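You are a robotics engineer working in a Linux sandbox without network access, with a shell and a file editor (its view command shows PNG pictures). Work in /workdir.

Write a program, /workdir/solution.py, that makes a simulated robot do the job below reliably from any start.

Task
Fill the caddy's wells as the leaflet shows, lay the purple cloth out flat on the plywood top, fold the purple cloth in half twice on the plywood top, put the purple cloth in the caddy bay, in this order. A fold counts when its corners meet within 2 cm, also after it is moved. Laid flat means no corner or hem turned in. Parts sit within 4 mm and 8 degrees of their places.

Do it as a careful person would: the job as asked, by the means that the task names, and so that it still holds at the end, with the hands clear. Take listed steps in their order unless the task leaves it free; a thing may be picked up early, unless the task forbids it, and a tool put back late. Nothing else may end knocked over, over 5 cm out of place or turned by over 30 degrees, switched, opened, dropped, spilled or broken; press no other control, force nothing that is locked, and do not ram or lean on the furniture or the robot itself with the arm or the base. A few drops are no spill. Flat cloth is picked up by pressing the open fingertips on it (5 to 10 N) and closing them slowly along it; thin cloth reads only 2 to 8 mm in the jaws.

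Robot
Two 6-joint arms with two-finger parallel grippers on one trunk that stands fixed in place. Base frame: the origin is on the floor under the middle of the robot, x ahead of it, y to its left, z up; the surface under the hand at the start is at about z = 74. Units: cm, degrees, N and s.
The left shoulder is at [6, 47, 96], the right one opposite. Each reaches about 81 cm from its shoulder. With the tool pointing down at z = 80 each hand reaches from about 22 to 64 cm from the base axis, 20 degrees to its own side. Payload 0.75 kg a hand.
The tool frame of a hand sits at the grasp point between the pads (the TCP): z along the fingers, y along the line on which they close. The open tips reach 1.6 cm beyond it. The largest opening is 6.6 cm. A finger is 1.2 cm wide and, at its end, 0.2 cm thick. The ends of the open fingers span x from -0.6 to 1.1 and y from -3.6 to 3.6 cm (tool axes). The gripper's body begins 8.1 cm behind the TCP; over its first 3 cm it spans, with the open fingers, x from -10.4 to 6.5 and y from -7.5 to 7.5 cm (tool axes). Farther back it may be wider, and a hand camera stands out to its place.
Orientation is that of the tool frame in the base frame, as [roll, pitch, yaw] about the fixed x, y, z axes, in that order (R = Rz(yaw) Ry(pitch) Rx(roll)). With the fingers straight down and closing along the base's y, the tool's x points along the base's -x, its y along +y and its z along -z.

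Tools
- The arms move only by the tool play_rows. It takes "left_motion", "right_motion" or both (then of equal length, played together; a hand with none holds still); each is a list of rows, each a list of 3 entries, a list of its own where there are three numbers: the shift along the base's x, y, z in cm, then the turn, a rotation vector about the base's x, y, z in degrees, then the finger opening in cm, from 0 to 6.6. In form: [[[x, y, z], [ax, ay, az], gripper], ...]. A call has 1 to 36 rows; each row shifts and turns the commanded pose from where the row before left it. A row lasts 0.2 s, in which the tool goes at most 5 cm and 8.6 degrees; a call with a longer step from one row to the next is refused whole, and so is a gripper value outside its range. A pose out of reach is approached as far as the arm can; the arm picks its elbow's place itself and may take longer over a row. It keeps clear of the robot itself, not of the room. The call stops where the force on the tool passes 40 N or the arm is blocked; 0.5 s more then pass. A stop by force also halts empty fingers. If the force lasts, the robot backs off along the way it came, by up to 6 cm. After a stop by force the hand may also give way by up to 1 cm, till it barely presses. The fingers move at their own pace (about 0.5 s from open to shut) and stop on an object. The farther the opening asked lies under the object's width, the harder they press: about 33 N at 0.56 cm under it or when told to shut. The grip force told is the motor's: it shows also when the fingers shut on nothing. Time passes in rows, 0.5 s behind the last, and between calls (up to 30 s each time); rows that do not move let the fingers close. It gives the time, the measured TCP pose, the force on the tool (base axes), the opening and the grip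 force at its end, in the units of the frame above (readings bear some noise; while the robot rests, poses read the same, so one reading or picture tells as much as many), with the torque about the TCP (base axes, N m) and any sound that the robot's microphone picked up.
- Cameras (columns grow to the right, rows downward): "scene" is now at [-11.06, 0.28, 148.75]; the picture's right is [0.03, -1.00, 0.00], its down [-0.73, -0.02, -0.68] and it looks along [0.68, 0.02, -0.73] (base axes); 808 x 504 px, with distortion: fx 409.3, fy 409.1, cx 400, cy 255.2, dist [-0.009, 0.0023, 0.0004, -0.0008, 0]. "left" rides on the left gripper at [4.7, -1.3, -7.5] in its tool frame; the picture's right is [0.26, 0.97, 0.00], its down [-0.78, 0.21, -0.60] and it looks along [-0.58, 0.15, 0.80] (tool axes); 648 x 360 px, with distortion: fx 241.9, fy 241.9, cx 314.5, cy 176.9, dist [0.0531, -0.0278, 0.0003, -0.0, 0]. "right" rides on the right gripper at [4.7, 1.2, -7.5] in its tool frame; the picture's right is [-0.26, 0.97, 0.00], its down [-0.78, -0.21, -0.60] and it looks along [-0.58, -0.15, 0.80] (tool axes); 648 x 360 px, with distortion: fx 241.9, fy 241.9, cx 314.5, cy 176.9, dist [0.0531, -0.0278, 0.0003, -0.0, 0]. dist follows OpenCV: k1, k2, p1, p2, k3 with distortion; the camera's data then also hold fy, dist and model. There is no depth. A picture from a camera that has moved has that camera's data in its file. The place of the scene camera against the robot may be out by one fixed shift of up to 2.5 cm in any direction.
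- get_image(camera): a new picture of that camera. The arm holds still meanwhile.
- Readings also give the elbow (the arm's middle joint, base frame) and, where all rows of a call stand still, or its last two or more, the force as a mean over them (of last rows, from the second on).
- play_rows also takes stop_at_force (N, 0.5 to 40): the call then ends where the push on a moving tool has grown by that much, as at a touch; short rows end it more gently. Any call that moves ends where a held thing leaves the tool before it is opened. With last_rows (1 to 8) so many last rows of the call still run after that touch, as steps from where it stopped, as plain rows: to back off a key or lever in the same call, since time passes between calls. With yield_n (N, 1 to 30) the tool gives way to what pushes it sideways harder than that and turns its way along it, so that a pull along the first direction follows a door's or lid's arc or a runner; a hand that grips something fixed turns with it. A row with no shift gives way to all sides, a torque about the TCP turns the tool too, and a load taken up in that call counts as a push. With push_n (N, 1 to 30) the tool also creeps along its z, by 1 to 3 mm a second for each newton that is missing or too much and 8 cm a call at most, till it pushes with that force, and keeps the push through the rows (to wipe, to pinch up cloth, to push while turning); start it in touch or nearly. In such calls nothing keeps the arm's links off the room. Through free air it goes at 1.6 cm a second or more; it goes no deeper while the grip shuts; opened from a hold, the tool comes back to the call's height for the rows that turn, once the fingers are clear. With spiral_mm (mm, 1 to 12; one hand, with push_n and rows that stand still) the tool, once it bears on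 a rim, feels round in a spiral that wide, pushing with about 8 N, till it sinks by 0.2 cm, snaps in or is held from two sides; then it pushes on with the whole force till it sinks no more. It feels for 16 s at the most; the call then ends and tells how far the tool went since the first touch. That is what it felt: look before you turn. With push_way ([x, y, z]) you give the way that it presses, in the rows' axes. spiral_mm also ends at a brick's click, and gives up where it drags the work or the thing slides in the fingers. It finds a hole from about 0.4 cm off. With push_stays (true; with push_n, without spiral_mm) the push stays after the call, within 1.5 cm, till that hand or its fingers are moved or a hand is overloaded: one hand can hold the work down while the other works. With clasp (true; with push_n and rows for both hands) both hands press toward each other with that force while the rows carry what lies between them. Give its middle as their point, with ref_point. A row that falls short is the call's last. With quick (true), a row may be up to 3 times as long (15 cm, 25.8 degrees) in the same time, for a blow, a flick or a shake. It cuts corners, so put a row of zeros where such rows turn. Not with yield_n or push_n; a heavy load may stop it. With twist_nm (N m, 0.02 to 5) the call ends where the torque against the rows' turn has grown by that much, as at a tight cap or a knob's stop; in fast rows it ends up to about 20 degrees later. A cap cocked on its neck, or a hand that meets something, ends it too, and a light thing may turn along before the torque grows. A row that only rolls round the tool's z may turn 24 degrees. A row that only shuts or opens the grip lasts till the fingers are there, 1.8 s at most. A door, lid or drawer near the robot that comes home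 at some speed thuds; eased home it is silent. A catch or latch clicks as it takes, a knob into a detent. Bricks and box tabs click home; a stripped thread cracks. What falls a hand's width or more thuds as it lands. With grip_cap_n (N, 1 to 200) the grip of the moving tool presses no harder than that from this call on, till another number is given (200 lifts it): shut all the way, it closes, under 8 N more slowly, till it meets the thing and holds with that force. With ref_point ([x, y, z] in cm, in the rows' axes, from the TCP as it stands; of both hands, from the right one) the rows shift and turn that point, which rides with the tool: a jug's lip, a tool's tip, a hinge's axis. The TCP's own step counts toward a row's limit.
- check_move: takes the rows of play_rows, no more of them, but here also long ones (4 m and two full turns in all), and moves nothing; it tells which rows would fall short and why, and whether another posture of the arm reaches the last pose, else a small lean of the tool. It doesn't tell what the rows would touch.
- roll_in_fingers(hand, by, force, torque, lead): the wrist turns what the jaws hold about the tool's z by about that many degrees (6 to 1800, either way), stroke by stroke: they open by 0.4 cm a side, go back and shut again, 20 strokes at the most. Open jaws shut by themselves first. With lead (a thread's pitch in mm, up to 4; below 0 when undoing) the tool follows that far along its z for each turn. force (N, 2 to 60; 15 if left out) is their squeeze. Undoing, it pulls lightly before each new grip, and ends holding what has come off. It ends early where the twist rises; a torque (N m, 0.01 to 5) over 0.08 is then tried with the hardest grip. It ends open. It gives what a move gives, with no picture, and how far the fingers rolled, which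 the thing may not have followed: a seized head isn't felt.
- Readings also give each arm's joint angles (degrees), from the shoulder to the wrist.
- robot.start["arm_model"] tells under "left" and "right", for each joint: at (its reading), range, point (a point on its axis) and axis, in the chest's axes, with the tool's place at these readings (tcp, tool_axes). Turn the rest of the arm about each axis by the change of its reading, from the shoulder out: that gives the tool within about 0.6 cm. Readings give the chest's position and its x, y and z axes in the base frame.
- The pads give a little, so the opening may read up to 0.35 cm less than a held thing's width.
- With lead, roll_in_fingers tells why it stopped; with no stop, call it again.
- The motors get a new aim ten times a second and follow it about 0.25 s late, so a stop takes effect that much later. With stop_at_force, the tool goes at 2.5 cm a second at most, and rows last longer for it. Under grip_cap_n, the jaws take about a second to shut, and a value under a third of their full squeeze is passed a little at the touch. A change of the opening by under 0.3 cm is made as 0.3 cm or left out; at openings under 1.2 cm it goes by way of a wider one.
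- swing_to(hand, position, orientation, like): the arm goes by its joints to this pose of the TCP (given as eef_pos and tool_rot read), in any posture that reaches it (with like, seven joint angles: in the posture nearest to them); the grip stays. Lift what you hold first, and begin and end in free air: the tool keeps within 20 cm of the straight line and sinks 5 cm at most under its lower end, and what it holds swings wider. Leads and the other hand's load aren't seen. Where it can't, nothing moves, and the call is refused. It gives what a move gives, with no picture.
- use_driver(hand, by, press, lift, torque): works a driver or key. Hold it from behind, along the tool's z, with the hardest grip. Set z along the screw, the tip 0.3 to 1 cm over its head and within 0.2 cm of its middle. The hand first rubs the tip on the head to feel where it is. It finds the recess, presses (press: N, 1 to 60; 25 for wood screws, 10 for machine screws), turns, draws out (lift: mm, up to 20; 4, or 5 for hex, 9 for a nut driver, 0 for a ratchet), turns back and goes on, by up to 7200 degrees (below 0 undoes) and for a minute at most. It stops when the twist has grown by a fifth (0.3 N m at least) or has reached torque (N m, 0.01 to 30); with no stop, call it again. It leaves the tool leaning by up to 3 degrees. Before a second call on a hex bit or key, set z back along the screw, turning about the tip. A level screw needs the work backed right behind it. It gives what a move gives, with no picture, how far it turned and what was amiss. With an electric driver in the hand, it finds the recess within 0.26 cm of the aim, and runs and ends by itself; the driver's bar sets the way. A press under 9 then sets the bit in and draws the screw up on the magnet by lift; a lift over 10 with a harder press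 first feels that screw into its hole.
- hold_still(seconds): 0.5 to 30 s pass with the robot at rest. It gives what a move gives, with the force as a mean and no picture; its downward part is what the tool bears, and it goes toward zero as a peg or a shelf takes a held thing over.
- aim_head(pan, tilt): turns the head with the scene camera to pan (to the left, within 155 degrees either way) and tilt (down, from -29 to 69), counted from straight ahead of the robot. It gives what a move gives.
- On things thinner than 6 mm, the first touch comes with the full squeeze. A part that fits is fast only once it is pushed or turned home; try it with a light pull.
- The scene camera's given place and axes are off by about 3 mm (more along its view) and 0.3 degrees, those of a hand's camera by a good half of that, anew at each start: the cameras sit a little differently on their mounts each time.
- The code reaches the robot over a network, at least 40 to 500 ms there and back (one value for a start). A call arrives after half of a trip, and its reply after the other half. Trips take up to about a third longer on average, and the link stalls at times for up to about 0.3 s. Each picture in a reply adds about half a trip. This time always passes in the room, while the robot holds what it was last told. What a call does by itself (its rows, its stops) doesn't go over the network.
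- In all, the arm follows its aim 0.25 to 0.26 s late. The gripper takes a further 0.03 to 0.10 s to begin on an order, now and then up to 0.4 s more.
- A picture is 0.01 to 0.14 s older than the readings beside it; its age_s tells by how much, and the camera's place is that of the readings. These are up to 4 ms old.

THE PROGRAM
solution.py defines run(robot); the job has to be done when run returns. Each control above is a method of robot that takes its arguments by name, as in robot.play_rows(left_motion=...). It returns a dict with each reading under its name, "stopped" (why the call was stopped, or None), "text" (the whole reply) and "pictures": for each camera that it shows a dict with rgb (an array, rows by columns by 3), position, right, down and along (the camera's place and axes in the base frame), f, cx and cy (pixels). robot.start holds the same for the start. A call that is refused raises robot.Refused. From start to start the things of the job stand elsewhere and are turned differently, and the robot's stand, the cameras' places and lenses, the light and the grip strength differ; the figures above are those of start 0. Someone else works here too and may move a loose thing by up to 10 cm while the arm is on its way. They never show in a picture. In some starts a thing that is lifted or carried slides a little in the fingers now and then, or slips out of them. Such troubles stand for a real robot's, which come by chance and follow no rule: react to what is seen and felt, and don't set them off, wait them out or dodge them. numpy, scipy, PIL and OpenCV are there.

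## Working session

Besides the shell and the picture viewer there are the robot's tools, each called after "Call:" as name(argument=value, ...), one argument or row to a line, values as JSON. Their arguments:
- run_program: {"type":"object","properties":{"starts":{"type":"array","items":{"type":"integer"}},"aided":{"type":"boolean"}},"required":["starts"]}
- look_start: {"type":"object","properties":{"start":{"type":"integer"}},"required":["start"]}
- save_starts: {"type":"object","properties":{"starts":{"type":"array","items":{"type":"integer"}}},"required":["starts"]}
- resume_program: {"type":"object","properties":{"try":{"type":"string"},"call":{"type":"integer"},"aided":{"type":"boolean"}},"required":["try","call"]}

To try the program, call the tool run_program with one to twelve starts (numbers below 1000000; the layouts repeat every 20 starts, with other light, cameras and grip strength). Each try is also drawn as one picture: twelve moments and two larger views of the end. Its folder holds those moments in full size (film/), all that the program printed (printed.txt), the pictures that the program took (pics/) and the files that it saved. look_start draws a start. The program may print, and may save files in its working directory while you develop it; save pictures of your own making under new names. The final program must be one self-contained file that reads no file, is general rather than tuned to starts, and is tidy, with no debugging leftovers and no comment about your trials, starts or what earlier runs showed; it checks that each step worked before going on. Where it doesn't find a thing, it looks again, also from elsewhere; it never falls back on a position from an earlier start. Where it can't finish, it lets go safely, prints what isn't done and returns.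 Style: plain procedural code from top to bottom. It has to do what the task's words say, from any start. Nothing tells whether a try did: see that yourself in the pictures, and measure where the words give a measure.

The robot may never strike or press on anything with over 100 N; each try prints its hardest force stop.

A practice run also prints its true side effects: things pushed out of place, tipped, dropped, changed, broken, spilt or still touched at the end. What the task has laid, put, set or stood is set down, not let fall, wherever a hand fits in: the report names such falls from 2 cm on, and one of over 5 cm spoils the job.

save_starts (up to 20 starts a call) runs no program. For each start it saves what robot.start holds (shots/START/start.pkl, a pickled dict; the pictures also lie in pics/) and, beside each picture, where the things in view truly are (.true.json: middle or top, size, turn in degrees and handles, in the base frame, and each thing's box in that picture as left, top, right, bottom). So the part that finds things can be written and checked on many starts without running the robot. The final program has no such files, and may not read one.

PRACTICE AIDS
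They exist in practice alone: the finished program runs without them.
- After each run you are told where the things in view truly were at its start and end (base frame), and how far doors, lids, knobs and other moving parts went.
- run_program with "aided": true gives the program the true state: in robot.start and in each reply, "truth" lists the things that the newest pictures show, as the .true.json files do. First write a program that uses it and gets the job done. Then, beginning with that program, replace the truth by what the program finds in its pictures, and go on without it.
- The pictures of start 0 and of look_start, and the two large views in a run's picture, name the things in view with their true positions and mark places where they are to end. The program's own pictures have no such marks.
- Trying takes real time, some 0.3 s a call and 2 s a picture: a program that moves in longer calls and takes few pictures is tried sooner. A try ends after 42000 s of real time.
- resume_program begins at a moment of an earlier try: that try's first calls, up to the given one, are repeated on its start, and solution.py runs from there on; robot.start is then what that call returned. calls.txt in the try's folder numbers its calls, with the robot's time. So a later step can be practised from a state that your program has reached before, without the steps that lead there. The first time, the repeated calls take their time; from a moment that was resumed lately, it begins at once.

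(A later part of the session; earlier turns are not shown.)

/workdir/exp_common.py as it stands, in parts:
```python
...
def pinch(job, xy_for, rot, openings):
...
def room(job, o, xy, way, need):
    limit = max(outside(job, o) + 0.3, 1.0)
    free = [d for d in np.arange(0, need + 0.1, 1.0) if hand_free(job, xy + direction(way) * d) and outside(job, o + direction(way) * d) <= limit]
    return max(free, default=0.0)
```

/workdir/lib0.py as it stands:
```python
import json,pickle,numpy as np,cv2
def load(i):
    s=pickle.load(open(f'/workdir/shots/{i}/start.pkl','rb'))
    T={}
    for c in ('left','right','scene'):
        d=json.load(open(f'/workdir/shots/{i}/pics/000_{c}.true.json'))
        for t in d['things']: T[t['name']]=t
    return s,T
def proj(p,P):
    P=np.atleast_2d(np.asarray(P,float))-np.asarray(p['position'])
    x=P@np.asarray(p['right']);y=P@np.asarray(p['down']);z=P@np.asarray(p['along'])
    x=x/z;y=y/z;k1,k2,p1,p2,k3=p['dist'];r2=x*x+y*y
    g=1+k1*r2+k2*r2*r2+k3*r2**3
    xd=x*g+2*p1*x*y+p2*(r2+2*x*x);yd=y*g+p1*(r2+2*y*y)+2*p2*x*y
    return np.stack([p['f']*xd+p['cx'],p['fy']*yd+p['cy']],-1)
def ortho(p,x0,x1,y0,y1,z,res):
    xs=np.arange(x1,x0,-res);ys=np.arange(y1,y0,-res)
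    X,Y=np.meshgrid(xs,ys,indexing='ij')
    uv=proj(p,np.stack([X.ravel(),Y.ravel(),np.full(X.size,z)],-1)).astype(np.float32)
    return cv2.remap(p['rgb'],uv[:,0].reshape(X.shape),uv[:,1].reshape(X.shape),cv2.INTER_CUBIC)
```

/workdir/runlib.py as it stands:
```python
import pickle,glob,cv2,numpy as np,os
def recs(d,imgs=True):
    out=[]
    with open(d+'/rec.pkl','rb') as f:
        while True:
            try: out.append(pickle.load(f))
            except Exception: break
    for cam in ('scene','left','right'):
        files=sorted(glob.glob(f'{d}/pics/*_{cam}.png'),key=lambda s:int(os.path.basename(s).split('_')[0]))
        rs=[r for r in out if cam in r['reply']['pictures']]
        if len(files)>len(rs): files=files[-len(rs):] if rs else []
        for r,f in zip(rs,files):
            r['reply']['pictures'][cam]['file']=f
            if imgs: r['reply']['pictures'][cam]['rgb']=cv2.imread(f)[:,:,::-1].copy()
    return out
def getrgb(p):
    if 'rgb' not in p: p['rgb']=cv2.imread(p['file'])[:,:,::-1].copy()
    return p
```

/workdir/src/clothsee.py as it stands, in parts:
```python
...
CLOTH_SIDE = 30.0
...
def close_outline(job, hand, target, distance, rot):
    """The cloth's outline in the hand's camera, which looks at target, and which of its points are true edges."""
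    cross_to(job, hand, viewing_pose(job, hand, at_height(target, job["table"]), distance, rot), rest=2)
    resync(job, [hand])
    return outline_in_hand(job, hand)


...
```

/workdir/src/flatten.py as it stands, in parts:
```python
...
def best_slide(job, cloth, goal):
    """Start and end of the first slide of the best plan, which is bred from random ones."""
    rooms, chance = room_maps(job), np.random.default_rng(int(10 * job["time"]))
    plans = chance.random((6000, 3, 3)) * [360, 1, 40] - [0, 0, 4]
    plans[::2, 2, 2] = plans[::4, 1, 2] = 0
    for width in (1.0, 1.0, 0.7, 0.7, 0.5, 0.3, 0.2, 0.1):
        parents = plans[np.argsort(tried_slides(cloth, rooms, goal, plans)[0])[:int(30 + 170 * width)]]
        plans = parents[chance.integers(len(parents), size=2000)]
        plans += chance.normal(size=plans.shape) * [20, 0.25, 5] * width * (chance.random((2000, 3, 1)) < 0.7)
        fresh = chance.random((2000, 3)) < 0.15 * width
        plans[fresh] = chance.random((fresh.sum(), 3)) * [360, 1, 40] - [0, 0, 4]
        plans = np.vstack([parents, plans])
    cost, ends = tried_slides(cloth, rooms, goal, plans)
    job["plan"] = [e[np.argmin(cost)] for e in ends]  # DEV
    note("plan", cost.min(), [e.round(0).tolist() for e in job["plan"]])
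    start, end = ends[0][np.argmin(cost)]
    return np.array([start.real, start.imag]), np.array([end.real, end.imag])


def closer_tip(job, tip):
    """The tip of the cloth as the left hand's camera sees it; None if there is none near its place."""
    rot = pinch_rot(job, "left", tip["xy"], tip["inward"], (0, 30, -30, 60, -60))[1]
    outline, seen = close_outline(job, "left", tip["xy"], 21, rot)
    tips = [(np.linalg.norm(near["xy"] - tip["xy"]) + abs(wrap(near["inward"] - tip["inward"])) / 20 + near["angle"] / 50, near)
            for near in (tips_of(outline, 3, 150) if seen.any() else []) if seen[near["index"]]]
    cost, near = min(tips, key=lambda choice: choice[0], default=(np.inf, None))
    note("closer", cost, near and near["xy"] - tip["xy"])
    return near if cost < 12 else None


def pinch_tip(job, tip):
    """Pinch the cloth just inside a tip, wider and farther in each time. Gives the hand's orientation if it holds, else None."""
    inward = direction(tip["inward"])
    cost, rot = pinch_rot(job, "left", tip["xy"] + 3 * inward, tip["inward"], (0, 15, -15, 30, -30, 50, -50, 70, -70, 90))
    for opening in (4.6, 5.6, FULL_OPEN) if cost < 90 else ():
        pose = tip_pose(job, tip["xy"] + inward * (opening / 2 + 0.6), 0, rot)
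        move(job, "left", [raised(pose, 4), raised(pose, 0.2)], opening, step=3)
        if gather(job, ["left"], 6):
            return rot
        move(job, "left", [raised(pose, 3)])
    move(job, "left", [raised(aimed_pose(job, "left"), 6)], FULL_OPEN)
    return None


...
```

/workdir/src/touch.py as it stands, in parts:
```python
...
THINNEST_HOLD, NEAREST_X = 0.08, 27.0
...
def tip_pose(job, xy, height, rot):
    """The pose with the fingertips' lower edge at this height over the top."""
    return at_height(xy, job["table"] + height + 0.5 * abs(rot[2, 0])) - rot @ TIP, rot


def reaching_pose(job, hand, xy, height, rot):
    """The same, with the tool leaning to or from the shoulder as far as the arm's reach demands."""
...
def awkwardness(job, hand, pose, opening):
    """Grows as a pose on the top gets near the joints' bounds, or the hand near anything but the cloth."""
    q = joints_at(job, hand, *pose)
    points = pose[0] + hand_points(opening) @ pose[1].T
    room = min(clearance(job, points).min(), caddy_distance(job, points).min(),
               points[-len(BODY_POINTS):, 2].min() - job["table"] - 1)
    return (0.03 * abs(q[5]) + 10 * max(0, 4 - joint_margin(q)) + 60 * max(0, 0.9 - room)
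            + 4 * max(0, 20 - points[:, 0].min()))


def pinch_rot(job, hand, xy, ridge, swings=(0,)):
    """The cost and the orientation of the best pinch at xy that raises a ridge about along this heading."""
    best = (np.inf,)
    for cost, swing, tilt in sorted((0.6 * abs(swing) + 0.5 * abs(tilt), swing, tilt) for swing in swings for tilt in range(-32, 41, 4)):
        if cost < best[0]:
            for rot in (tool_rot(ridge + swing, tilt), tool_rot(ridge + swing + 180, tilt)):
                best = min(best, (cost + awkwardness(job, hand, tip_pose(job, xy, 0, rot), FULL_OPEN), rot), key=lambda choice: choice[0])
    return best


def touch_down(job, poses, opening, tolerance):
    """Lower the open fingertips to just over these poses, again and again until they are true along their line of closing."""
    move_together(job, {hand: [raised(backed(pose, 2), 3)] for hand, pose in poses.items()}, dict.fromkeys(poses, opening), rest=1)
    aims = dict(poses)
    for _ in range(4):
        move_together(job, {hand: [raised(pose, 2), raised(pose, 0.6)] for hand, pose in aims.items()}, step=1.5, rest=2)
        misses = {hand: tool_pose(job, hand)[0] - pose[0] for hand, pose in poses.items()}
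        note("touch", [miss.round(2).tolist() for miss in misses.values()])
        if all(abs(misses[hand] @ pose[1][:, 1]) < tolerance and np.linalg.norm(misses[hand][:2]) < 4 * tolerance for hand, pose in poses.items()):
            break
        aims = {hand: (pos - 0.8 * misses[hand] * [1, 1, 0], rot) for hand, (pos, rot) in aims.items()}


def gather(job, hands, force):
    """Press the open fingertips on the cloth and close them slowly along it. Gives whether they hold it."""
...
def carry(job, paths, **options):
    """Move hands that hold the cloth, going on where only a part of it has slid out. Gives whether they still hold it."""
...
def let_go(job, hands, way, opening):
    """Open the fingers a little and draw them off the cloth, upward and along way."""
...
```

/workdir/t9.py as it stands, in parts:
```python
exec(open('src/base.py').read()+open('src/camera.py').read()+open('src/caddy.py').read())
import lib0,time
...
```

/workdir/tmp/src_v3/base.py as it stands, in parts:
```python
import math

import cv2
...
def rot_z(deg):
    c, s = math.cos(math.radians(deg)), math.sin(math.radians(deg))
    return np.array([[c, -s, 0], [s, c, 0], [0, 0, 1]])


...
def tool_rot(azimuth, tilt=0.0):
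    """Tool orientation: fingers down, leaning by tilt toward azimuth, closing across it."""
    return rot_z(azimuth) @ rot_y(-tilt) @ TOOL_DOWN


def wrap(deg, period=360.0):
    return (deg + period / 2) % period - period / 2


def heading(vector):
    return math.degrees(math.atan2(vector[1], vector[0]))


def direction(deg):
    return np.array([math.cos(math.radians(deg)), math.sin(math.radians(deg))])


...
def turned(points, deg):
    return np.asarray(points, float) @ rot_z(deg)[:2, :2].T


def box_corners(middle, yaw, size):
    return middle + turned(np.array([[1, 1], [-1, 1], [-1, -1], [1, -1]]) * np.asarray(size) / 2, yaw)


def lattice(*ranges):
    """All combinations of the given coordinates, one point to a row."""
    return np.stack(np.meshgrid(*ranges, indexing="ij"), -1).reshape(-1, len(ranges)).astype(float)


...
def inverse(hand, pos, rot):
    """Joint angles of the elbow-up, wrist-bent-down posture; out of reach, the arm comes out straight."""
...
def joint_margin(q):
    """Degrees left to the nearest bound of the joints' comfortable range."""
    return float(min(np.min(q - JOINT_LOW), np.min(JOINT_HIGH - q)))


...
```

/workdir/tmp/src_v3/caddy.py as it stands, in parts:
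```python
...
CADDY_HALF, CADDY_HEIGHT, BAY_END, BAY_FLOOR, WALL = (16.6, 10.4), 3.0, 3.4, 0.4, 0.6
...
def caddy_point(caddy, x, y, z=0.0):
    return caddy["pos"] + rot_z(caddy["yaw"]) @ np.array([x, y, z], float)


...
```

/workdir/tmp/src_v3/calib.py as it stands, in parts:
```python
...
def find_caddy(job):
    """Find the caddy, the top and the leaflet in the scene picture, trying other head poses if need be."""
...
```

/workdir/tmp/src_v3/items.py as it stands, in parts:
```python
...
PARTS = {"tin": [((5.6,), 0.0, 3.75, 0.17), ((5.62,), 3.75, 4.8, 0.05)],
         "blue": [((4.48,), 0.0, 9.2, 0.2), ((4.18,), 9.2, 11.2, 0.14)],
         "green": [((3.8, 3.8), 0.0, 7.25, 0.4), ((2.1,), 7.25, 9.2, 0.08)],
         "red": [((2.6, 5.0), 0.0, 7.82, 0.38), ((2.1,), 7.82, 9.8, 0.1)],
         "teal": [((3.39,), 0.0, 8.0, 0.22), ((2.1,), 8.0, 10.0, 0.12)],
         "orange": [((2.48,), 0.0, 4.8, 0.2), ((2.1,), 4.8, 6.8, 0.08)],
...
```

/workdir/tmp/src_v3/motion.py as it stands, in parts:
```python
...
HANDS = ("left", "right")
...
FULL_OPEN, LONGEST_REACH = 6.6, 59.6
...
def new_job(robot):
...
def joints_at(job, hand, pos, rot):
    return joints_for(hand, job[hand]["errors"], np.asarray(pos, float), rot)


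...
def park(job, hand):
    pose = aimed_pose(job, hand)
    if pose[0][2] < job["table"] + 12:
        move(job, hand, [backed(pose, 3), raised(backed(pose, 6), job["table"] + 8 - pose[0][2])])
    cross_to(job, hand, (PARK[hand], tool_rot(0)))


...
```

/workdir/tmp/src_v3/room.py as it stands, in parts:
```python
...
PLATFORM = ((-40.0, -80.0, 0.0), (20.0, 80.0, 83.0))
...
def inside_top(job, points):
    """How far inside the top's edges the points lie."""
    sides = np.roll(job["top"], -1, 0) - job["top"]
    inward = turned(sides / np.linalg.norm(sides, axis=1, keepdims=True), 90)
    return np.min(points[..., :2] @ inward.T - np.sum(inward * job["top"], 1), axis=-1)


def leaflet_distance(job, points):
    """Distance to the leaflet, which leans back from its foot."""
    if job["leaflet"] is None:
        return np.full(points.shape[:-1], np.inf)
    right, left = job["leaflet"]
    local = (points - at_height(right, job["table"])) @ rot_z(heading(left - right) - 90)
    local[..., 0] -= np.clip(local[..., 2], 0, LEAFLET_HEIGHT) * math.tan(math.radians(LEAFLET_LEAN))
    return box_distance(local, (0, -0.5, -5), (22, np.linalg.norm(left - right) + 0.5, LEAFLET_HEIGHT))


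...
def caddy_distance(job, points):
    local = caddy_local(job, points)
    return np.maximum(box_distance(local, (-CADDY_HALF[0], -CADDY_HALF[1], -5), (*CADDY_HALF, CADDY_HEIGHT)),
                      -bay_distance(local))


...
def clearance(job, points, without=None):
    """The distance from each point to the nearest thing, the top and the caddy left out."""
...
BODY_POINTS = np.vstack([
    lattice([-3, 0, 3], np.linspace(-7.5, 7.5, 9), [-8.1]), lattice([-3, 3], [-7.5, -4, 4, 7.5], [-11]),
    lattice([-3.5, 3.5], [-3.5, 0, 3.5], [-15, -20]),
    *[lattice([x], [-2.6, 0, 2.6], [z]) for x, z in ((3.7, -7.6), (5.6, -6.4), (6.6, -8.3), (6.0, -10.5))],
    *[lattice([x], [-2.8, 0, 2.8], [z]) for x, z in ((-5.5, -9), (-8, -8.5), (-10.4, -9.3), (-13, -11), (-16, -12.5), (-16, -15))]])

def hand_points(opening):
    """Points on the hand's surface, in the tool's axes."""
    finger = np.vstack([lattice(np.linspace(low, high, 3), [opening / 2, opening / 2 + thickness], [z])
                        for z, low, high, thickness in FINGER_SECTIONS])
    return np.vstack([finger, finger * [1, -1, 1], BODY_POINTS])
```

View /workdir/tmp/a1.png

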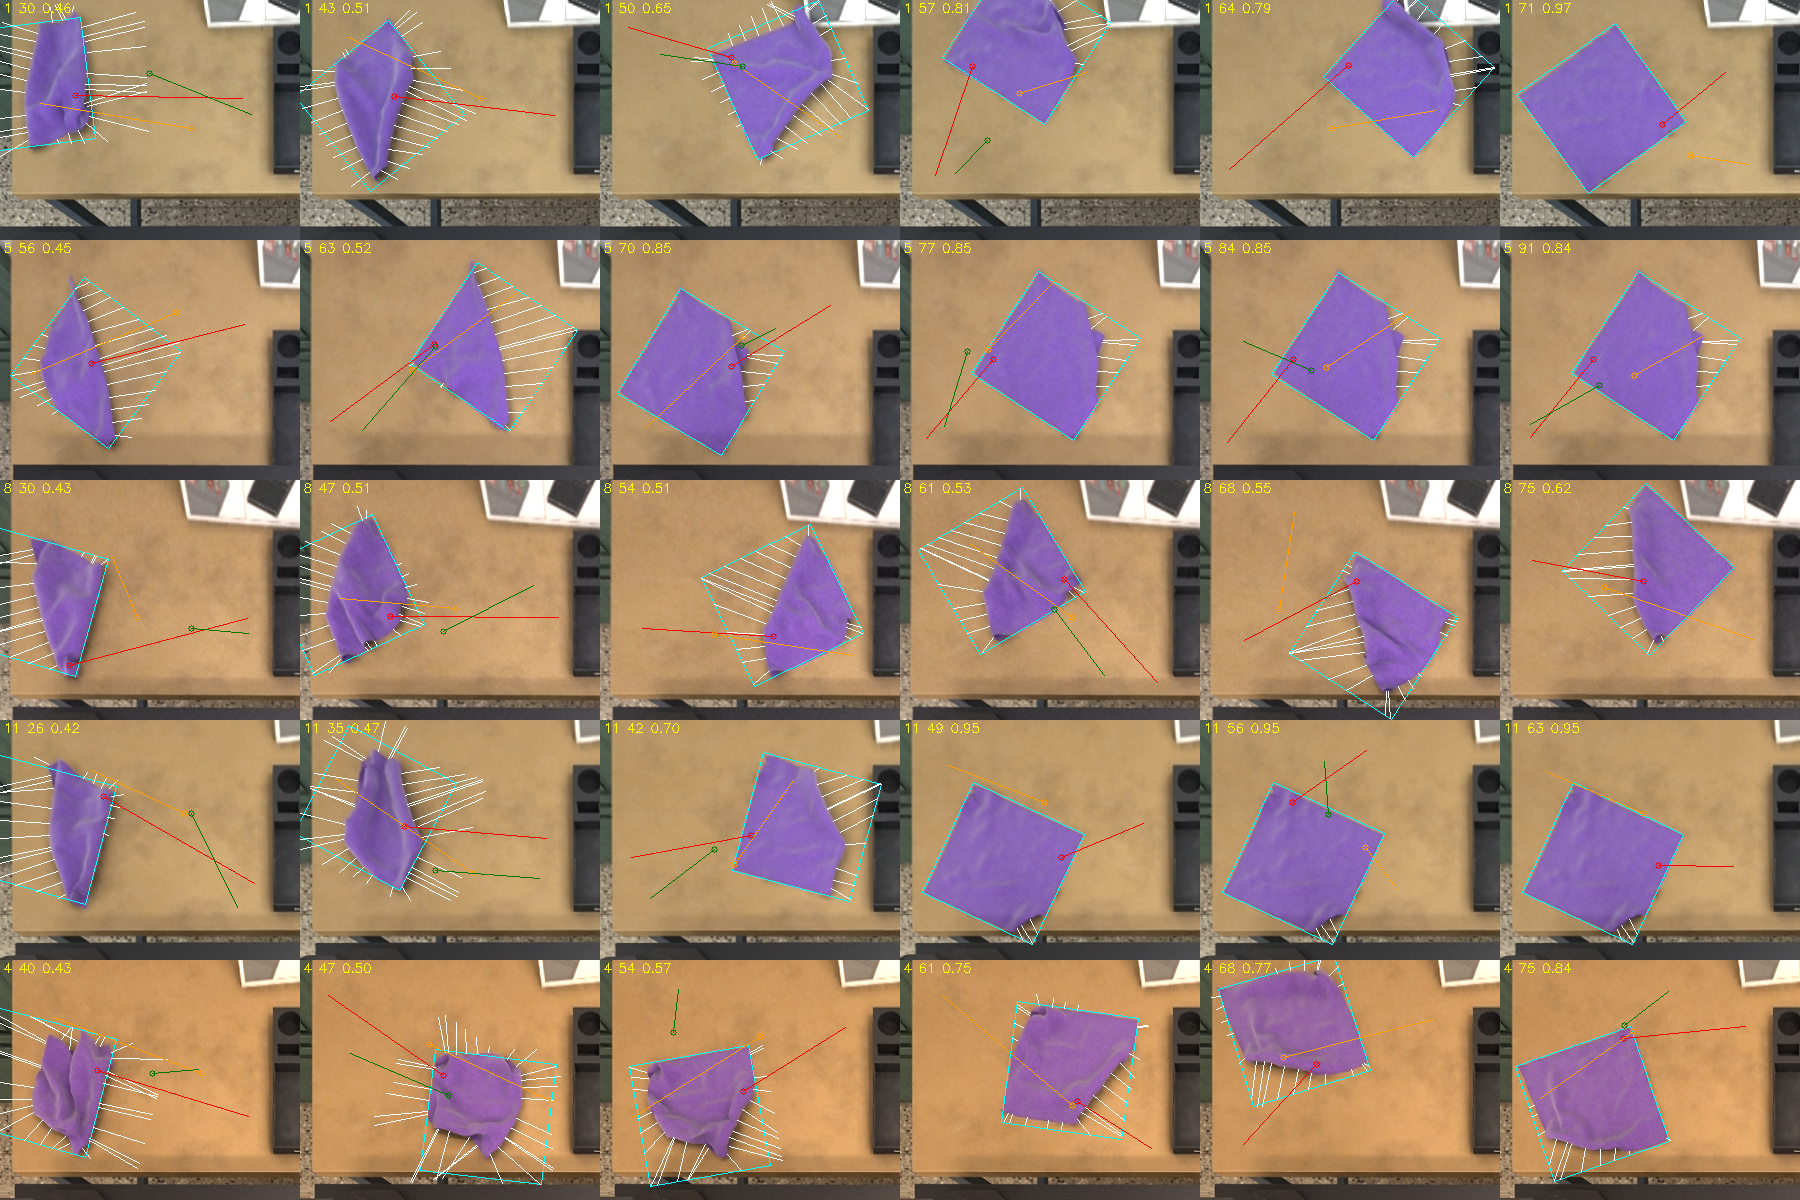

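```bash
cd /workdir; python3 - <<'E'
s=open('src/touch.py').read()
a=s.index('def pinch_rot');b=s.index('def touch_down')
s=s[:a]+'''def pinch_rot(job, hand, xy, azimuth, swings=(0,)):
    """The cost and the orientation of the best pinch at xy; it raises a ridge along azimuth, or one of the swings from it."""
    best = (np.inf,)
    for cost, swing, tilt in sorted((0.6 * abs(wrap(swing, 180)) + 0.5 * abs(tilt), swing, tilt)
                                    for swing in swings for tilt in range(-32, 41, 4)):
        if cost < best[0]:
            rot = tool_rot(azimuth + swing, tilt)
            best = min(best, (cost + awkwardness(job, hand, tip_pose(job, xy, 0, rot), FULL_OPEN), rot), key=lambda choice: choice[0])
    return best


'''+s[b:]
open('src/touch.py','w').write(s)
s=open('src/flatten.py').read()
s=s.replace('tip["inward"], (0, 30, -30, 60, -60))','tip["inward"], range(0, 360, 30))').replace('tip["inward"], (0, 15, -15, 30, -30, 50, -50, 70, -70, 90))','tip["inward"], range(0, 360, 15))')
s=s.replace('chance.random((6000, 3, 3))','chance.random((15000, 3, 3))').replace('2000','5000').replace('int(30 + 170 * width)','int(30 + 400 * width)')
open('src/flatten.py','w').write(s)
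E
cat > src/fold.py <<'E'


# --------------------------------------------------------- folding the cloth

# A cloth pinched on its line of symmetry hangs folded in half, and stays so when it is drawn out along the top.
PINCH_OPENING, HALF = 6.0, CLOTH_SIDE / 2
SIDES = {"left": 1, "right": -1}
# The way of the fingertips in such a lay: how far short of its end, and how high.
LAYING = ((23.5, 16.5), (21.5, 11.5), (13.5, 8.5), (3.5, 3.6), (1.0, 2.2), (0, 1.0))


def hem_pinches(job, middle, yaw):
    """For each hand the cost and the orientation of a pinch at the middle of the hem on its side."""
    return {hand: pinch_rot(job, hand, middle + direction(yaw + 90) * side * (HALF - 1.5), yaw + 90, (0, -8, 8, -16))
            for hand, side in SIDES.items()}


def place_cost(job, middle, yaw):
    corners = np.c_[box_corners(middle, yaw, (CLOTH_SIDE, CLOTH_SIDE)), [job["table"]] * 4]
    hem = np.linspace(corners[2], corners[3], 12)
    return (sum(cost for cost, _ in hem_pinches(job, middle, yaw).values()) + 0.3 * abs(yaw)
            + 10 * max(0, -inside_top(job, corners).min()) + 20 * max(0, 1 - caddy_distance(job, hem).min()))


def folding_place(job):
    """The middle and yaw at which the flat cloth is best reached by both hands, with a little room for error, and its cost."""
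    first = np.array([job["top"][:, 0].min(), caddy_point(job["caddy"], 0, CADDY_HALF[1], 0)[1]]) + HALF
    costs = {(x, y): place_cost(job, first + (x, y), 0) for x in range(-1, 9) for y in range(1, 11)}
    spots = [(np.mean([costs[x + dx, y + dy] for dx in (-1, 0, 1) for dy in (-1, 0, 1)]), x, y) for x in range(8) for y in range(2, 10)]
    _, x, y = min(spots)
    return first + (x, y), 0.0, costs[x, y]


def ready_to_fold(job, middle, yaw, goal):
    cost = place_cost(job, middle, yaw)
    note("place", middle - goal[0], yaw, cost, goal[2])
    return cost < goal[2] + 9


def edge_along(points, axis, side, reach, across):
    """Where the edge lies that is expected side * reach along an axis, within a span across it; nan if it isn't seen."""
    near = (np.abs(points[:, axis] - side * reach) < 2.0) & (min(across) < points[:, 1 - axis]) & (points[:, 1 - axis] < max(across))
    return np.median(points[near, axis]) if near.sum() >= 6 else np.nan


def hem_middle(job, hand, middle, yaw, rot):
    """The place for this hand's pinch, halfway between the near and the far hem as its own camera sees them; None if it doesn't."""
    side = SIDES[hand]
    outline, seen = close_outline(job, hand, middle + direction(yaw + 90) * side * (HALF - 3), 26, rot)
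    points = turned(outline[seen] - middle, -yaw)
    near, far = (edge_along(points, 0, end, HALF, (side * 6, side * 14)) for end in (-1, 1))
    hem = edge_along(points, 1, side, HALF, (-6, 6))
    note("hem", hand, near, far, hem, "width", far - near)
    if not (far - near > CLOTH_SIDE - 1.5 and np.isfinite(hem)):
        return None
    return middle + turned([(near + far) / 2, hem - side * (1.1 + 1.2 * abs(rot[2, 0]))], yaw)


def fold_once(job, middle, yaw):
    """Fold the flat cloth in half with both hands. Gives whether they held it to the end."""
    rots = {hand: rot for hand, (_, rot) in hem_pinches(job, middle, yaw).items()}
    spots = {hand: hem_middle(job, hand, middle, yaw, rots[hand]) for hand in ("right", "left")}
    held = all(spot is not None for spot in spots.values())
    if held:
        _spots(job, spots)  # DEV
        touch_down(job, {hand: tip_pose(job, spots[hand], 0, rots[hand]) for hand in HANDS}, PINCH_OPENING, 0.12)
        held = gather(job, HANDS, job["v"]["force1"])
        _peek(job, "gathered")  # DEV
    if held:
        line = spots["left"] - spots["right"]
        centre, half = (spots["left"] + spots["right"]) / 2, np.linalg.norm(line) / 2 + 0.4
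        end = np.array([max(NEAREST_X + 0.5, job["top"][:, 0].min() + 3.5), centre[1] + 1])
        stops = [(centre, heading(line), 5.5), (centre, heading(line), 16)] + [(end + [short, 0], 90, height) for short, height in LAYING]
        paths = {hand: [reaching_pose(job, hand, xy + side * half * direction(along), height, rot_z(along - heading(line)) @ rots[hand])
                        for xy, along, height in stops] for hand, side in SIDES.items()}
        held = carry(job, {hand: path[:1] for hand, path in paths.items()}, step=2, rest=2)
        _peek(job, "tent", HANDS)  # DEV
        held = held and carry(job, {hand: path[1:4] for hand, path in paths.items()}, step=2.8, rest=1)
        held = held and carry(job, {hand: path[4:] for hand, path in paths.items()}, step=2.2, rest=1)
    let_go(job, HANDS, direction(180), 2.0)
    park(job, "right")
    return held


def folded_box(outline):
    """Middle, yaw (within 45 degrees) and the sides along x and y of the rectangle that fits the outline."""
    yaw = wrap(cv2.minAreaRect(outline.astype(np.float32))[2], 90)
    low, high = np.percentile(turned(outline, -yaw), [4, 96], axis=0)
    return turned((low + high) / 2, yaw), yaw, high - low


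def bay_middle(job):
    return caddy_point(job["caddy"], (BAY_END + WALL - CADDY_HALF[0]) / 2, 0, 0)[:2]


def fold_again(job, middle, yaw):
    """Fold the strip in half with the left hand, and leave it beside the bay. Gives whether the hand held it to the end."""
    rot = pinch_rot(job, "left", middle, yaw)[1]
    outline, seen = close_outline(job, "left", middle + 4 * direction(yaw), 27, rot)
    points = turned(outline[seen] - middle, -yaw)
    right, left = (edge_along(points, 1, end, HALF, (-2, 6.5)) for end in (-1, 1))
    hems = edge_along(points, 0, 1, HALF / 2, (-12, 12))
    note("strip", right, left, hems)
    if not (left - right > CLOTH_SIDE - 2.5 and np.isfinite(hems)):
        return False
    spot = middle + turned([hems - job["v"]["inset2"], (right + left) / 2], yaw)
    _spots(job, {"left": spot})  # DEV
    touch_down(job, {"left": tip_pose(job, spot, 0.3, rot)}, job["v"]["open2"], 0.12)
    held = gather(job, ["left"], job["v"]["force2"])
    _peek(job, "gathered 2")  # DEV
    end = np.array([max(bay_middle(job)[0] - 1.5, spot[0] - 2), bay_middle(job)[1] + CADDY_HALF[1] + 3.3])
    path = [reaching_pose(job, "left", spot, 16.5, rot)]
    path += [reaching_pose(job, "left", end + [0, 1.1 * short], height, tool_rot(0)) for short, height in LAYING]
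    held = held and carry(job, {"left": path[:3]}, step=2.8, rest=1)
    _peek(job, "hang 2")  # DEV
    held = held and carry(job, {"left": path[3:]}, step=2.2, rest=1)
    _peek(job, "laid 2")  # DEV
    let_go(job, ["left"], 0.3 * direction(-90), 2.5)
    return held


def carrying_hand(job, spot, yaw, end):
    """The hand that best reaches both the folded cloth and the far side of the bay, and the orientation of its pinch."""
    choices = []
    for hand, side in SIDES.items():
        cost, rot = pinch_rot(job, hand, spot, yaw - side * 90, (0, -8, 8, -16, 16))
        last = reaching_pose(job, hand, end, 2, rot_z(job["caddy"]["yaw"] - yaw) @ rot)
        choices.append((cost + awkwardness(job, hand, last, 3.5) + 0.3 * math.degrees(math.acos(min(1, -last[1][2, 2]))), hand, rot))
    note("carrier", [(round(c[0], 1), c[1]) for c in choices])
    return min(choices, key=lambda choice: choice[0])[1:]


def put_in_bay(job, middle, yaw):
    """Pinch the folded cloth at its last fold and draw it over the wall into the bay. Gives whether the hand held it to the end."""
    bay, inward = bay_middle(job), direction(job["caddy"]["yaw"] - 90)
    hand, rot = carrying_hand(job, middle + turned([0, 2 - HALF / 2], yaw), yaw, bay + 6.5 * inward)
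    outline, seen = close_outline(job, hand, middle + turned([0, -3], yaw), 24, rot)
    points = turned(outline[seen] - middle, -yaw)
    near, far = (edge_along(points, 0, end, HALF / 2, (-6, 2)) for end in (-1, 1))
    fold = edge_along(points, 1, -1, HALF / 2, (-5, 5))
    note("square", near, far, fold)
    held = bool(np.isfinite(near + far + fold))
    if held:
        spot = middle + turned([(near + far) / 2, fold + job["v"]["inset3"]], yaw)
        touch_down(job, {hand: tip_pose(job, spot, 1.0, rot)}, job["v"]["open3"], 0.3)
        held = gather(job, [hand], job["v"]["force3"])
        _peek(job, "gathered 3")  # DEV
        level = rot_z(job["caddy"]["yaw"] - yaw) @ rot
        path = [reaching_pose(job, hand, spot, job["v"]["high3"] - 1, rot)]
        path += [reaching_pose(job, hand, bay + far * inward, height, level) for far, height in ((-9, job["v"]["high3"]), (-2, 7.5), (6, 4.5), (6.5, 2))]
        held = held and carry(job, {hand: path}, step=2.2, rest=1)
        _peek(job, "laid 3")  # DEV
        let_go(job, [hand], np.zeros(2), 3.5)
    _closeups(job, hand, bay, 0, "bay")  # DEV
    park(job, hand)
    return held
E
echo "base camera colours caddy items room partsee motion calib grasp fill clothsee touch flatten fold" > src/ORDER
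cat > t37.py <<'E'
from dev0 import *
def mk(i):
    s,T=lib0.load(i)
    rob=types.SimpleNamespace(start=s,aim_head=lambda **k:s,get_image=lambda camera:s)
    job=new_job(rob);assert find_caddy(job);job['seated']=set(PARTS);return job,T
tl=lambda rot:(round(math.degrees(math.acos(min(1,-rot[2,2])))),round(heading(-rot[:,0])))
if __name__=='__main__':
  for i in (0,1,2,3,4,6,10,12,15,16):
    job,T=mk(i);t0=time.time();g=folding_place(job);b=bay_middle(job)
    P=hem_pinches(job,g[0],0)
    okn=[place_cost(job,g[0]+d,y)<g[2]+9 for d in lattice([-1.5,0,1.5],[-1.5,0,1.5]) for y in (-5,0,5)]
    end=np.array([max(NEAREST_X+.5,job['top'][:,0].min()+3.5),g[0][1]+1])
    ps=[reaching_pose(job,'right',end+[s,-14],h,P['right'][1]) for s,h in LAYING]
    print(i,b,'shift',b-T['caddy bay']['top'][:2],'near',job['top'][:,0].min(),'goal',g[0]-b,round(g[2],1),{h:(round(c,1),tl(r)) for h,(c,r) in P.items()},'ok',sum(okn),round(time.time()-t0,1))
    print('   lay',[(tl(p[1])[0],round(awkwardness(job,'right',p,0))) for p in ps])
    x=max(b[0]-1.5,end[0]+5);spot=np.array([x,b[1]+15.2])
    note=print;h,r=carrying_hand(job,spot,0,b+[0,-6.5]);note=lambda *a:0;print('   ',h,tl(r))
E
python3 t37.py
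```

```text
0 [35.06 -8.96] shift [0.46 1.04] near 22.5 goal [ 3.44 28.35] 12.5 {'left': (np.float64(3.4), (0, 90)), 'right': (np.float64(9.2), (16, 90))} ok 10 8.3
   lay [(38, 2), (32, 1), (19, 1), (16, 1), (16, 1), (16, 39)]
    right (8, 90)
1 [44.18 -9.37] shift [-0.42  0.63] near 28.0 goal [-0.18 29.4 ] 23.2 {'left': (np.float64(3.3), (0, 90)), 'right': (np.float64(20.0), (36, 90))} ok 9 9.9
   lay [(56, 2), (48, 2), (36, 2), (36, 2), (36, 2), (36, 2)]
    right (28, 90)
2 [34.52 -1.08] shift [-0.08 -1.08] near 20.5 goal [ 0.98 29.4 ] 47.7 {'left': (np.float64(3.0), (0, 90)), 'right': (np.float64(38.1), (36, 82))} ok 4 9.6
   lay [(64, 8), (58, 14), (42, 1), (36, 1), (36, 85), (36, 149)]
    left (0, -90)
3 [31.16 -4.84] shift [1.56 0.16] near 24.0 goal [ 7.84 32.4 ] 83.2 {'left': (np.float64(3.0), (0, 90)), 'right': (np.float64(78.0), (36, 82))} ok 11 10.4
   lay [(61, 13), (55, 9), (39, 1), (36, 1), (36, 85), (36, 149)]
    left (0, -90)
4 [39.48 -5.67] shift [-0.12 -0.67] near 24.0 goal [-0.48 29.37] 21.8 {'left': (np.float64(3.2), (0, 90)), 'right': (np.float64(18.6), (32, 90))} ok 8 10.3
   lay [(53, 2), (48, 2), (32, 1), (32, 1), (32, 21), (32, 85)]
    left (0, -90)
6 [ 39.14 -19.31] shift [-0.46  0.69] near 22.5 goal [ 1.36 29.33] 4.8 {'left': (np.float64(3.7), (0, 90)), 'right': (np.float64(1.1), (0, 90))} ok 24 0.8
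   lay [(18, 1), (12, 1), (0, 1), (0, 1), (0, 1), (0, 1)]
    right (0, 90)
10 [ 39.41 -11.2 ] shift [-0.19 -1.2 ] near 24.0 goal [ 0.59 28.36] 12.7 {'left': (np.float64(3.4), (0, 90)), 'right': (np.float64(9.3), (16, 90))} ok 16 6.5
   lay [(35, 2), (29, 1), (16, 1), (16, 1), (16, 1), (16, 39)]
    right (12, 90)
12 [ 38.85 -14.02] shift [-0.75  0.98] near 22.5 goal [ 0.65 27.38] 6.7 {'left': (np.float64(3.6), (0, 90)), 'right': (np.float64(3.1), (4, 90))} ok 14 3.5
   lay [(24, 1), (18, 1), (4, 1), (4, 1), (4, 1), (4, 1)]
    right (4, 90)
15 [ 29.48 -13.45] shift [-0.12  1.55] near 22.0 goal [ 8.52 29.39] 13.2 {'left': (np.float64(3.5), (0, 90)), 'right': (np.float64(9.6), (8, 82))} ok 14 6.3
   lay [(31, 1), (22, 19), (11, 1), (8, 1), (8, 1), (8, 9)]
    right (0, 90)
16 [34.2  -4.89] shift [-0.4   0.11] near 21.5 goal [ 2.3  28.39] 18.6 {'left': (np.float64(3.2), (0, 90)), 'right': (np.float64(15.4), (28, 90))} ok 6 10.1
   lay [(52, 2), (44, 6), (31, 1), (28, 1), (28, 6), (28, 85)]
    right (20, 90)
```

```bash
cd /workdir; python3 - <<'E'
s=open('src/touch.py').read()
s=s.replace('''    q = joints_at(job, hand, *pose)
    points = pose[0] + hand_points(opening) @ pose[1].T
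''','''    q = joints_at(job, hand, *pose)
    if joint_margin(q) < -2:
        return 200 - joint_margin(q)
    points = pose[0] + hand_points(opening) @ pose[1].T
''')
s=s.replace('''    return (0.03 * abs(q[5]) + 10 * max(0, 4 - joint_margin(q)) + 60 * max(0, 0.9 - room)
            + 4 * max(0, 20 - points[:, 0].min()))''','''    return (0.03 * abs(q[5]) + 10 * max(0, 4 - joint_margin(q)) + 60 * max(0, 0.9 - room)
            + 4 * max(0, PLATFORM[1][0] - points[:, 0].min()))''')
open('src/touch.py','w').write(s)
s=open('src/room.py').read()
s=s.replace('''def leaflet_distance(''','''def near_edge(job):
    """The x of the top's near edge. The picture adds its front face to it, or hides it; but it lies before the caddy."""
    return min(job["top"][:, 0].min() + 2.5, job["caddy"]["pos"][0] - CADDY_HALF[0] - 3.5)


def leaflet_distance(''')
s=s.replace('def hand_points(','@functools.lru_cache(maxsize=64)\ndef hand_points(')
open('src/room.py','w').write(s)
s=open('src/base.py').read()
s=s.replace('import math\n','import functools\nimport math\n',1)
open('src/base.py','w').write(s)
s=open('src/fold.py').read()
s=s.replace('''            + 10 * max(0, -inside_top(job, corners).min()) + 20''','''            + 3 * max(0, near_edge(job) - corners[:, 0].min()) ** 2 + 20''')
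s=s.replace('first = np.array([job["top"][:, 0].min(), caddy','first = np.array([near_edge(job) - 1, caddy').replace('for x in range(-1, 9) for y in range(1, 11)}','for x in range(-1, 6) for y in range(1, 9)}').replace('for x in range(8) for y in range(2, 10)]','for x in range(5) for y in range(2, 8)]')
s=s.replace('max(NEAREST_X + 0.5, job["top"][:, 0].min() + 3.5)','max(NEAREST_X + 2.5, near_edge(job) + 1)')
open('src/fold.py','w').write(s)
s=open('t37.py').read()
s=s.replace("max(NEAREST_X+.5,job['top'][:,0].min()+3.5)","max(NEAREST_X+2.5,near_edge(job)+1)").replace("job['top'][:,0].min(),'goal'","round(near_edge(job)-b[0],1),'goal'")
s+='''    if i in (2,3,1):
        print(np.array([[min(999,place_cost(job,g[0]+[x,y],0)) for y in range(-3,4)] for x in range(-2,4)]).round(0))
        print([round(place_cost(job,g[0],y)) for y in range(-12,13,3)])
'''
open('t37.py','w').write(s)
E
grep -n "hand_points(" src/*.py; python3 t37.py
```

```text
src/grasp.py:49:        points = hand_points(min(width + 2 * slack, FULL_OPEN)) @ tool[1].T
src/motion.py:233:    points = hand_points(job[hand]["opening"] if load else FULL_OPEN)
src/room.py:142:def hand_points(opening):
src/touch.py:40:    points = pose[0] + hand_points(opening) @ pose[1].T
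0 [35.06 -8.96] shift [0.46 1.04] near -13.8 goal [ 2.2  28.35] 12.5 {'left': (np.float64(3.4), (0, 90)), 'right': (np.float64(9.1), (16, 90))} ok 18 0.8
   lay [(43, 2), (35, 8), (21, 1), (16, 1), (16, 1), (16, 1)]
    right (12, 90)
1 [44.18 -9.37] shift [-0.42  0.63] near -13.8 goal [ 0.2 29.4] 26.2 {'left': (np.float64(3.3), (0, 90)), 'right': (np.float64(19.9), (36, 90))} ok 7 1.4
   lay [(53, 15), (48, 2), (36, 2), (36, 2), (36, 2), (36, 2)]
    right (28, 90)
[[ 75.  46.  44.  46.  48.  52.  58.]
 [ 63.  33.  31.  33.  36.  42.  49.]
 [ 66.  40.  24.  26.  31.  40.  51.]
 [ 76.  51.  35.  28.  36.  44.  66.]
 [ 78.  65.  54.  34.  41.  62.  86.]
 [ 78.  73.  66.  53.  53.  82. 119.]]
[63, 51, 39, 31, 26, 38, 53, 81, 124]
2 [34.52 -1.08] shift [-0.08 -1.08] near -13.8 goal [ 0.2 29.4] 34.0 {'left': (np.float64(3.0), (0, 90)), 'right': (np.float64(28.0), (36, 82))} ok 3 1.3
   lay [(72, 16), (72, 69), (44, 6), (36, 1), (36, 1), (36, 24)]
    left (0, -90)
[[ 90.  65.  47.  49.  55.  80. 108.]
 [ 86.  58.  40.  39.  52.  77. 107.]
 [ 79.  56.  41.  34.  51.  82. 120.]
 [ 77.  65.  51.  44.  56.  94. 131.]
 [ 77.  74.  63.  56.  68. 118. 224.]
 [ 77.  78.  77.  69.  81. 133. 224.]]
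[66, 54, 42, 39, 34, 57, 71, 101, 138]
3 [31.16 -4.84] shift [1.56 0.16] near -13.8 goal [ 1.2 28.4] 14.3 {'left': (np.float64(3.3), (0, 90)), 'right': (np.float64(11.0), (20, 90))} ok 14 1.2
   lay [(53, 2), (47, 2), (31, 1), (20, 1), (20, 1), (20, 1)]
    left (0, -90)
[[87. 28. 22. 24. 26. 28. 28.]
 [78. 25. 15. 15. 17. 19. 21.]
 [81. 22. 12. 14. 16. 16. 18.]
 [82. 32. 12. 14. 16. 18. 20.]
 [82. 37. 14. 16. 17. 18. 20.]
 [89. 39. 32. 24. 23. 23. 25.]]
[59, 31, 20, 15, 14, 17, 25, 37, 77]
4 [39.48 -5.67] shift [-0.12 -0.67] near -13.8 goal [ 0.2  29.37] 25.9 {'left': (np.float64(3.2), (0, 90)), 'right': (np.float64(19.8), (36, 90))} ok 7 1.4
   lay [(59, 2), (51, 9), (36, 1), (36, 2), (36, 2), (36, 2)]
    left (0, -90)
6 [ 39.14 -19.31] shift [-0.46  0.69] near -14.1 goal [ 1.86 29.33] 4.8 {'left': (np.float64(3.7), (0, 90)), 'right': (np.float64(1.2), (0, 90))} ok 21 0.3
   lay [(21, 1), (15, 1), (0, 1), (0, 1), (0, 1), (0, 1)]
    right (0, 90)
10 [ 39.41 -11.2 ] shift [-0.19 -1.2 ] near -13.8 goal [ 1.2  28.36] 12.7 {'left': (np.float64(3.4), (0, 90)), 'right': (np.float64(9.3), (16, 90))} ok 14 0.9
   lay [(37, 2), (32, 2), (19, 1), (16, 1), (16, 1), (16, 1)]
    right (12, 90)
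12 [ 38.85 -14.02] shift [-0.75  0.98] near -13.9 goal [ 1.15 27.38] 6.7 {'left': (np.float64(3.6), (0, 90)), 'right': (np.float64(3.1), (4, 90))} ok 12 0.7
   lay [(27, 5), (21, 1), (7, 1), (4, 1), (4, 1), (4, 1)]
    right (4, 90)
15 [ 29.48 -13.45] shift [-0.12  1.55] near -13.8 goal [ 2.2  29.39] 4.5 {'left': (np.float64(3.7), (0, 90)), 'right': (np.float64(0.8), (0, 90))} ok 21 0.4
   lay [(33, 1), (27, 1), (12, 1), (0, 1), (0, 1), (0, 1)]
    right (0, 90)
16 [34.2  -4.89] shift [-0.4   0.11] near -13.8 goal [ 1.2  28.39] 16.4 {'left': (np.float64(3.2), (0, 90)), 'right': (np.float64(13.2), (24, 90))} ok 12 1.3
   lay [(54, 2), (48, 2), (32, 1), (24, 1), (24, 1), (24, 1)]
    right (24, 90)
```

```bash
cd /workdir; python3 - <<'E'
import lib0,numpy as np
s,T=lib0.load(0)
for j in s['arm_model']['right']['joints'] if 'joints' in s['arm_model']['right'] else s['arm_model']['right']: print(j)
from dev0 import *
import glob
# extreme joint angles reached so far, with tracking error
Q=[]
for d in glob.glob('runs/02[0-4]*')+glob.glob('runs/01[2-9]*'):
    try: R=recs(d,False)
    except Exception: continue
    for r in R:
        if 'right_joint angles' in r['reply']: Q.append(r['reply']['right_joint angles'])
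Q=np.array(Q);print(Q.min(0),Q.max(0));print(Q[np.argsort(-Q[:,1])[:8]])
for x,y in ((40,8.5),(44.6,4)):
  for t in (16,24,32,36):
    print(x,y,t,inverse('right',*tip_pose({'table':74},(x,y),0,tool_rot(90,t))))
E
```

```text
at
range
point
axis
slides
tcp
tool_axes
[ -59.   -38.5    0.    25.9 -170.1    2.8 -175.2] [ 92.6  70.1   0.  156.5 173.  123.9 172.1]
[[ 59.7  70.1   0.   30.9 -52.7  63.9  74.6]
 [ 58.7  69.8   0.   29.3 -53.4  64.7  73.6]
 [ 54.5  69.8   0.   43.9  -5.   15.1 -39.3]
 [ 58.1  69.6   0.   28.4 -50.4  64.5  71.1]
 [ 59.6  69.2   0.   31.9 -57.8  65.2  80.5]
 [ 41.4  68.3   0.   37.2  56.3  54.  -79.6]
 [ 41.4  68.    0.   37.8  56.3  53.7 -80. ]
 [ 41.6  68.    0.   38.9  57.3  52.6 -81.3]]
40 8.5 16 [ 55.88  79.59  11.33   9.17  75.9  -35.33]
40 8.5 24 [ 54.31  64.86  42.91  17.15  53.6  -43.65]
40 8.5 32 [ 52.7   60.12  55.25  28.74  41.9  -55.07]
40 8.5 36 [ 51.9   58.71  59.86  36.54  37.53 -62.84]
44.6 4 16 [ 49.8   70.52  29.69  11.08  67.82 -43.31]
44.6 4 24 [ 47.97  62.88  46.96  19.79  53.54 -51.53]
44.6 4 32 [ 46.11  59.11  57.35  31.95  43.96 -63.38]
44.6 4 36 [ 45.19  58.    61.34  39.59  40.54 -70.93]
```

```bash
cd /workdir; python3 - <<'E'
import lib0,numpy as np
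s,T=lib0.load(0)
print(s['arm_model']['right']['range'])
from t37 import *
for i in (4,1,2):
    job,T=mk(i);b=bay_middle(job);print(i,job['caddy']['pos'],b)
    for dy in (14.5,15.5,16.5):
      for t in (24,28,32,36,40):
        pose=tip_pose(job,b+[0.7,dy],0,tool_rot(90,t));q=joints_at(job,'right',*pose)
        pts=pose[0]+hand_points(6.6)@pose[1].T
        print(dy,t,q.round(0),clearance(job,pts).min().round(1),caddy_distance(job,pts).min().round(1),(pts[-len(BODY_POINTS):,2].min()-75).round(1))
E
```

```text
[[-175.0, 175.0], [-104.0, 70.0], [0.0, 0.0], [2.0, 178.0], [-175.0, 175.0], [-105.0, 126.0], [-175.0, 175.0]]
4 [45.78 -5.7  74.  ] [39.48 -5.67]
14.5 24 [ 54.  66.  40.  17.  55. -43.] 3.5 1.2 4.5
14.5 28 [ 54.  63.  48.  22.  48. -48.] 3.5 0.9 3.9
14.5 32 [ 53.  61.  53.  28.  43. -54.] 3.5 0.6 3.4
14.5 36 [ 52.  60.  58.  36.  38. -62.] 3.4 0.3 2.8
14.5 40 [ 51.  59.  62.  45.  35. -71.] 3.4 0.0 2.2
15.5 24 [ 55.  70.  33.  16.  58. -41.] 3.5 2.0 4.5
15.5 28 [ 54.  66.  42.  21.  51. -46.] 3.5 1.7 3.9
15.5 32 [ 53.  63.  49.  27.  45. -52.] 3.5 1.3 3.4
15.5 36 [ 53.  61.  54.  34.  40. -59.] 3.5 1.0 2.8
15.5 40 [ 52.  60.  59.  43.  36. -68.] 3.4 0.6 2.2
16.5 24 [ 55.  75.  22.  15.  63. -39.] 3.7 2.5 4.5
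16.5 28 [ 55.  69.  36.  20.  53. -44.] 3.5 1.9 3.9
16.5 32 [ 54.  66.  44.  25.  47. -50.] 3.5 1.7 3.4
16.5 36 [ 53.  64.  50.  32.  41. -57.] 3.5 1.3 2.8
16.5 40 [ 52.  62.  55.  41.  37. -65.] 3.5 0.9 2.2
1 [50.48 -9.37 74.  ] [44.18 -9.37]
14.5 24 [ 49.  66.  40.  19.  57. -50.] 3.4 1.2 4.5
14.5 28 [ 48.  64.  47.  24.  51. -55.] 3.4 0.9 3.9
14.5 32 [ 47.  62.  52.  30.  46. -61.] 3.4 0.6 3.4
14.5 36 [ 46.  60.  57.  38.  42. -68.] 3.4 0.3 2.8
14.5 40 [ 45.  59.  60.  46.  39. -76.] 3.4 0.1 2.2
15.5 24 [ 49.  70.  33.  18.  60. -48.] 3.4 2.0 4.5
15.5 28 [ 48.  66.  42.  23.  53. -53.] 3.4 1.7 3.9
15.5 32 [ 47.  64.  48.  29.  48. -59.] 3.4 1.3 3.4
15.5 36 [ 47.  62.  53.  36.  43. -66.] 3.4 1.0 2.8
15.5 40 [ 46.  61.  57.  44.  40. -74.] 3.4 0.6 2.2
16.5 24 [ 50.  74.  24.  17.  64. -45.] 3.6 2.5 4.5
16.5 28 [ 49.  69.  36.  22.  55. -50.] 3.5 1.9 3.9
16.5 32 [ 48.  66.  43.  28.  49. -56.] 3.4 1.7 3.4
16.5 36 [ 47.  64.  49.  35.  45. -63.] 3.4 1.3 2.8
16.5 40 [ 46.  63.  53.  43.  41. -71.] 3.4 0.9 2.2
2 [40.82 -1.08 74.  ] [34.52 -1.08]
14.5 24 [ 61.  72.  29.  13.  59. -34.] 3.4 1.2 4.5
14.5 28 [ 60.  67.  40.  18.  50. -39.] 3.4 0.9 3.9
14.5 32 [ 59.  64.  47.  23.  43. -44.] 3.4 0.6 3.4
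14.5 36 [ 59.  62.  53.  30.  37. -51.] 3.4 0.3 2.8
14.5 40 [ 58.  60.  58.  39.  32. -60.] 3.4 0.1 2.2
15.5 24 [ 61.  80.  11.  12.  67. -31.] 3.4 2.0 4.5
15.5 28 [ 61.  71.  32.  17.  53. -37.] 3.4 1.7 3.9
15.5 32 [ 60.  67.  42.  22.  45. -42.] 3.4 1.3 3.4
15.5 36 [ 59.  64.  49.  29.  39. -49.] 3.4 1.0 2.8
15.5 40 [ 59.  62.  54.  37.  34. -57.] 3.4 0.6 2.2
16.5 24 [ 62.  80.  11.  12.  67. -31.] 3.6 2.5 4.5
16.5 28 [ 61.  77.  19.  15.  60. -34.] 3.5 1.9 3.9
16.5 32 [ 60.  70.  35.  20.  49. -40.] 3.4 1.7 3.4
16.5 36 [ 60.  67.  43.  27.  41. -46.] 3.4 1.3 2.8
16.5 40 [ 59.  65.  49.  35.  35. -54.] 3.4 0.9 2.2
```

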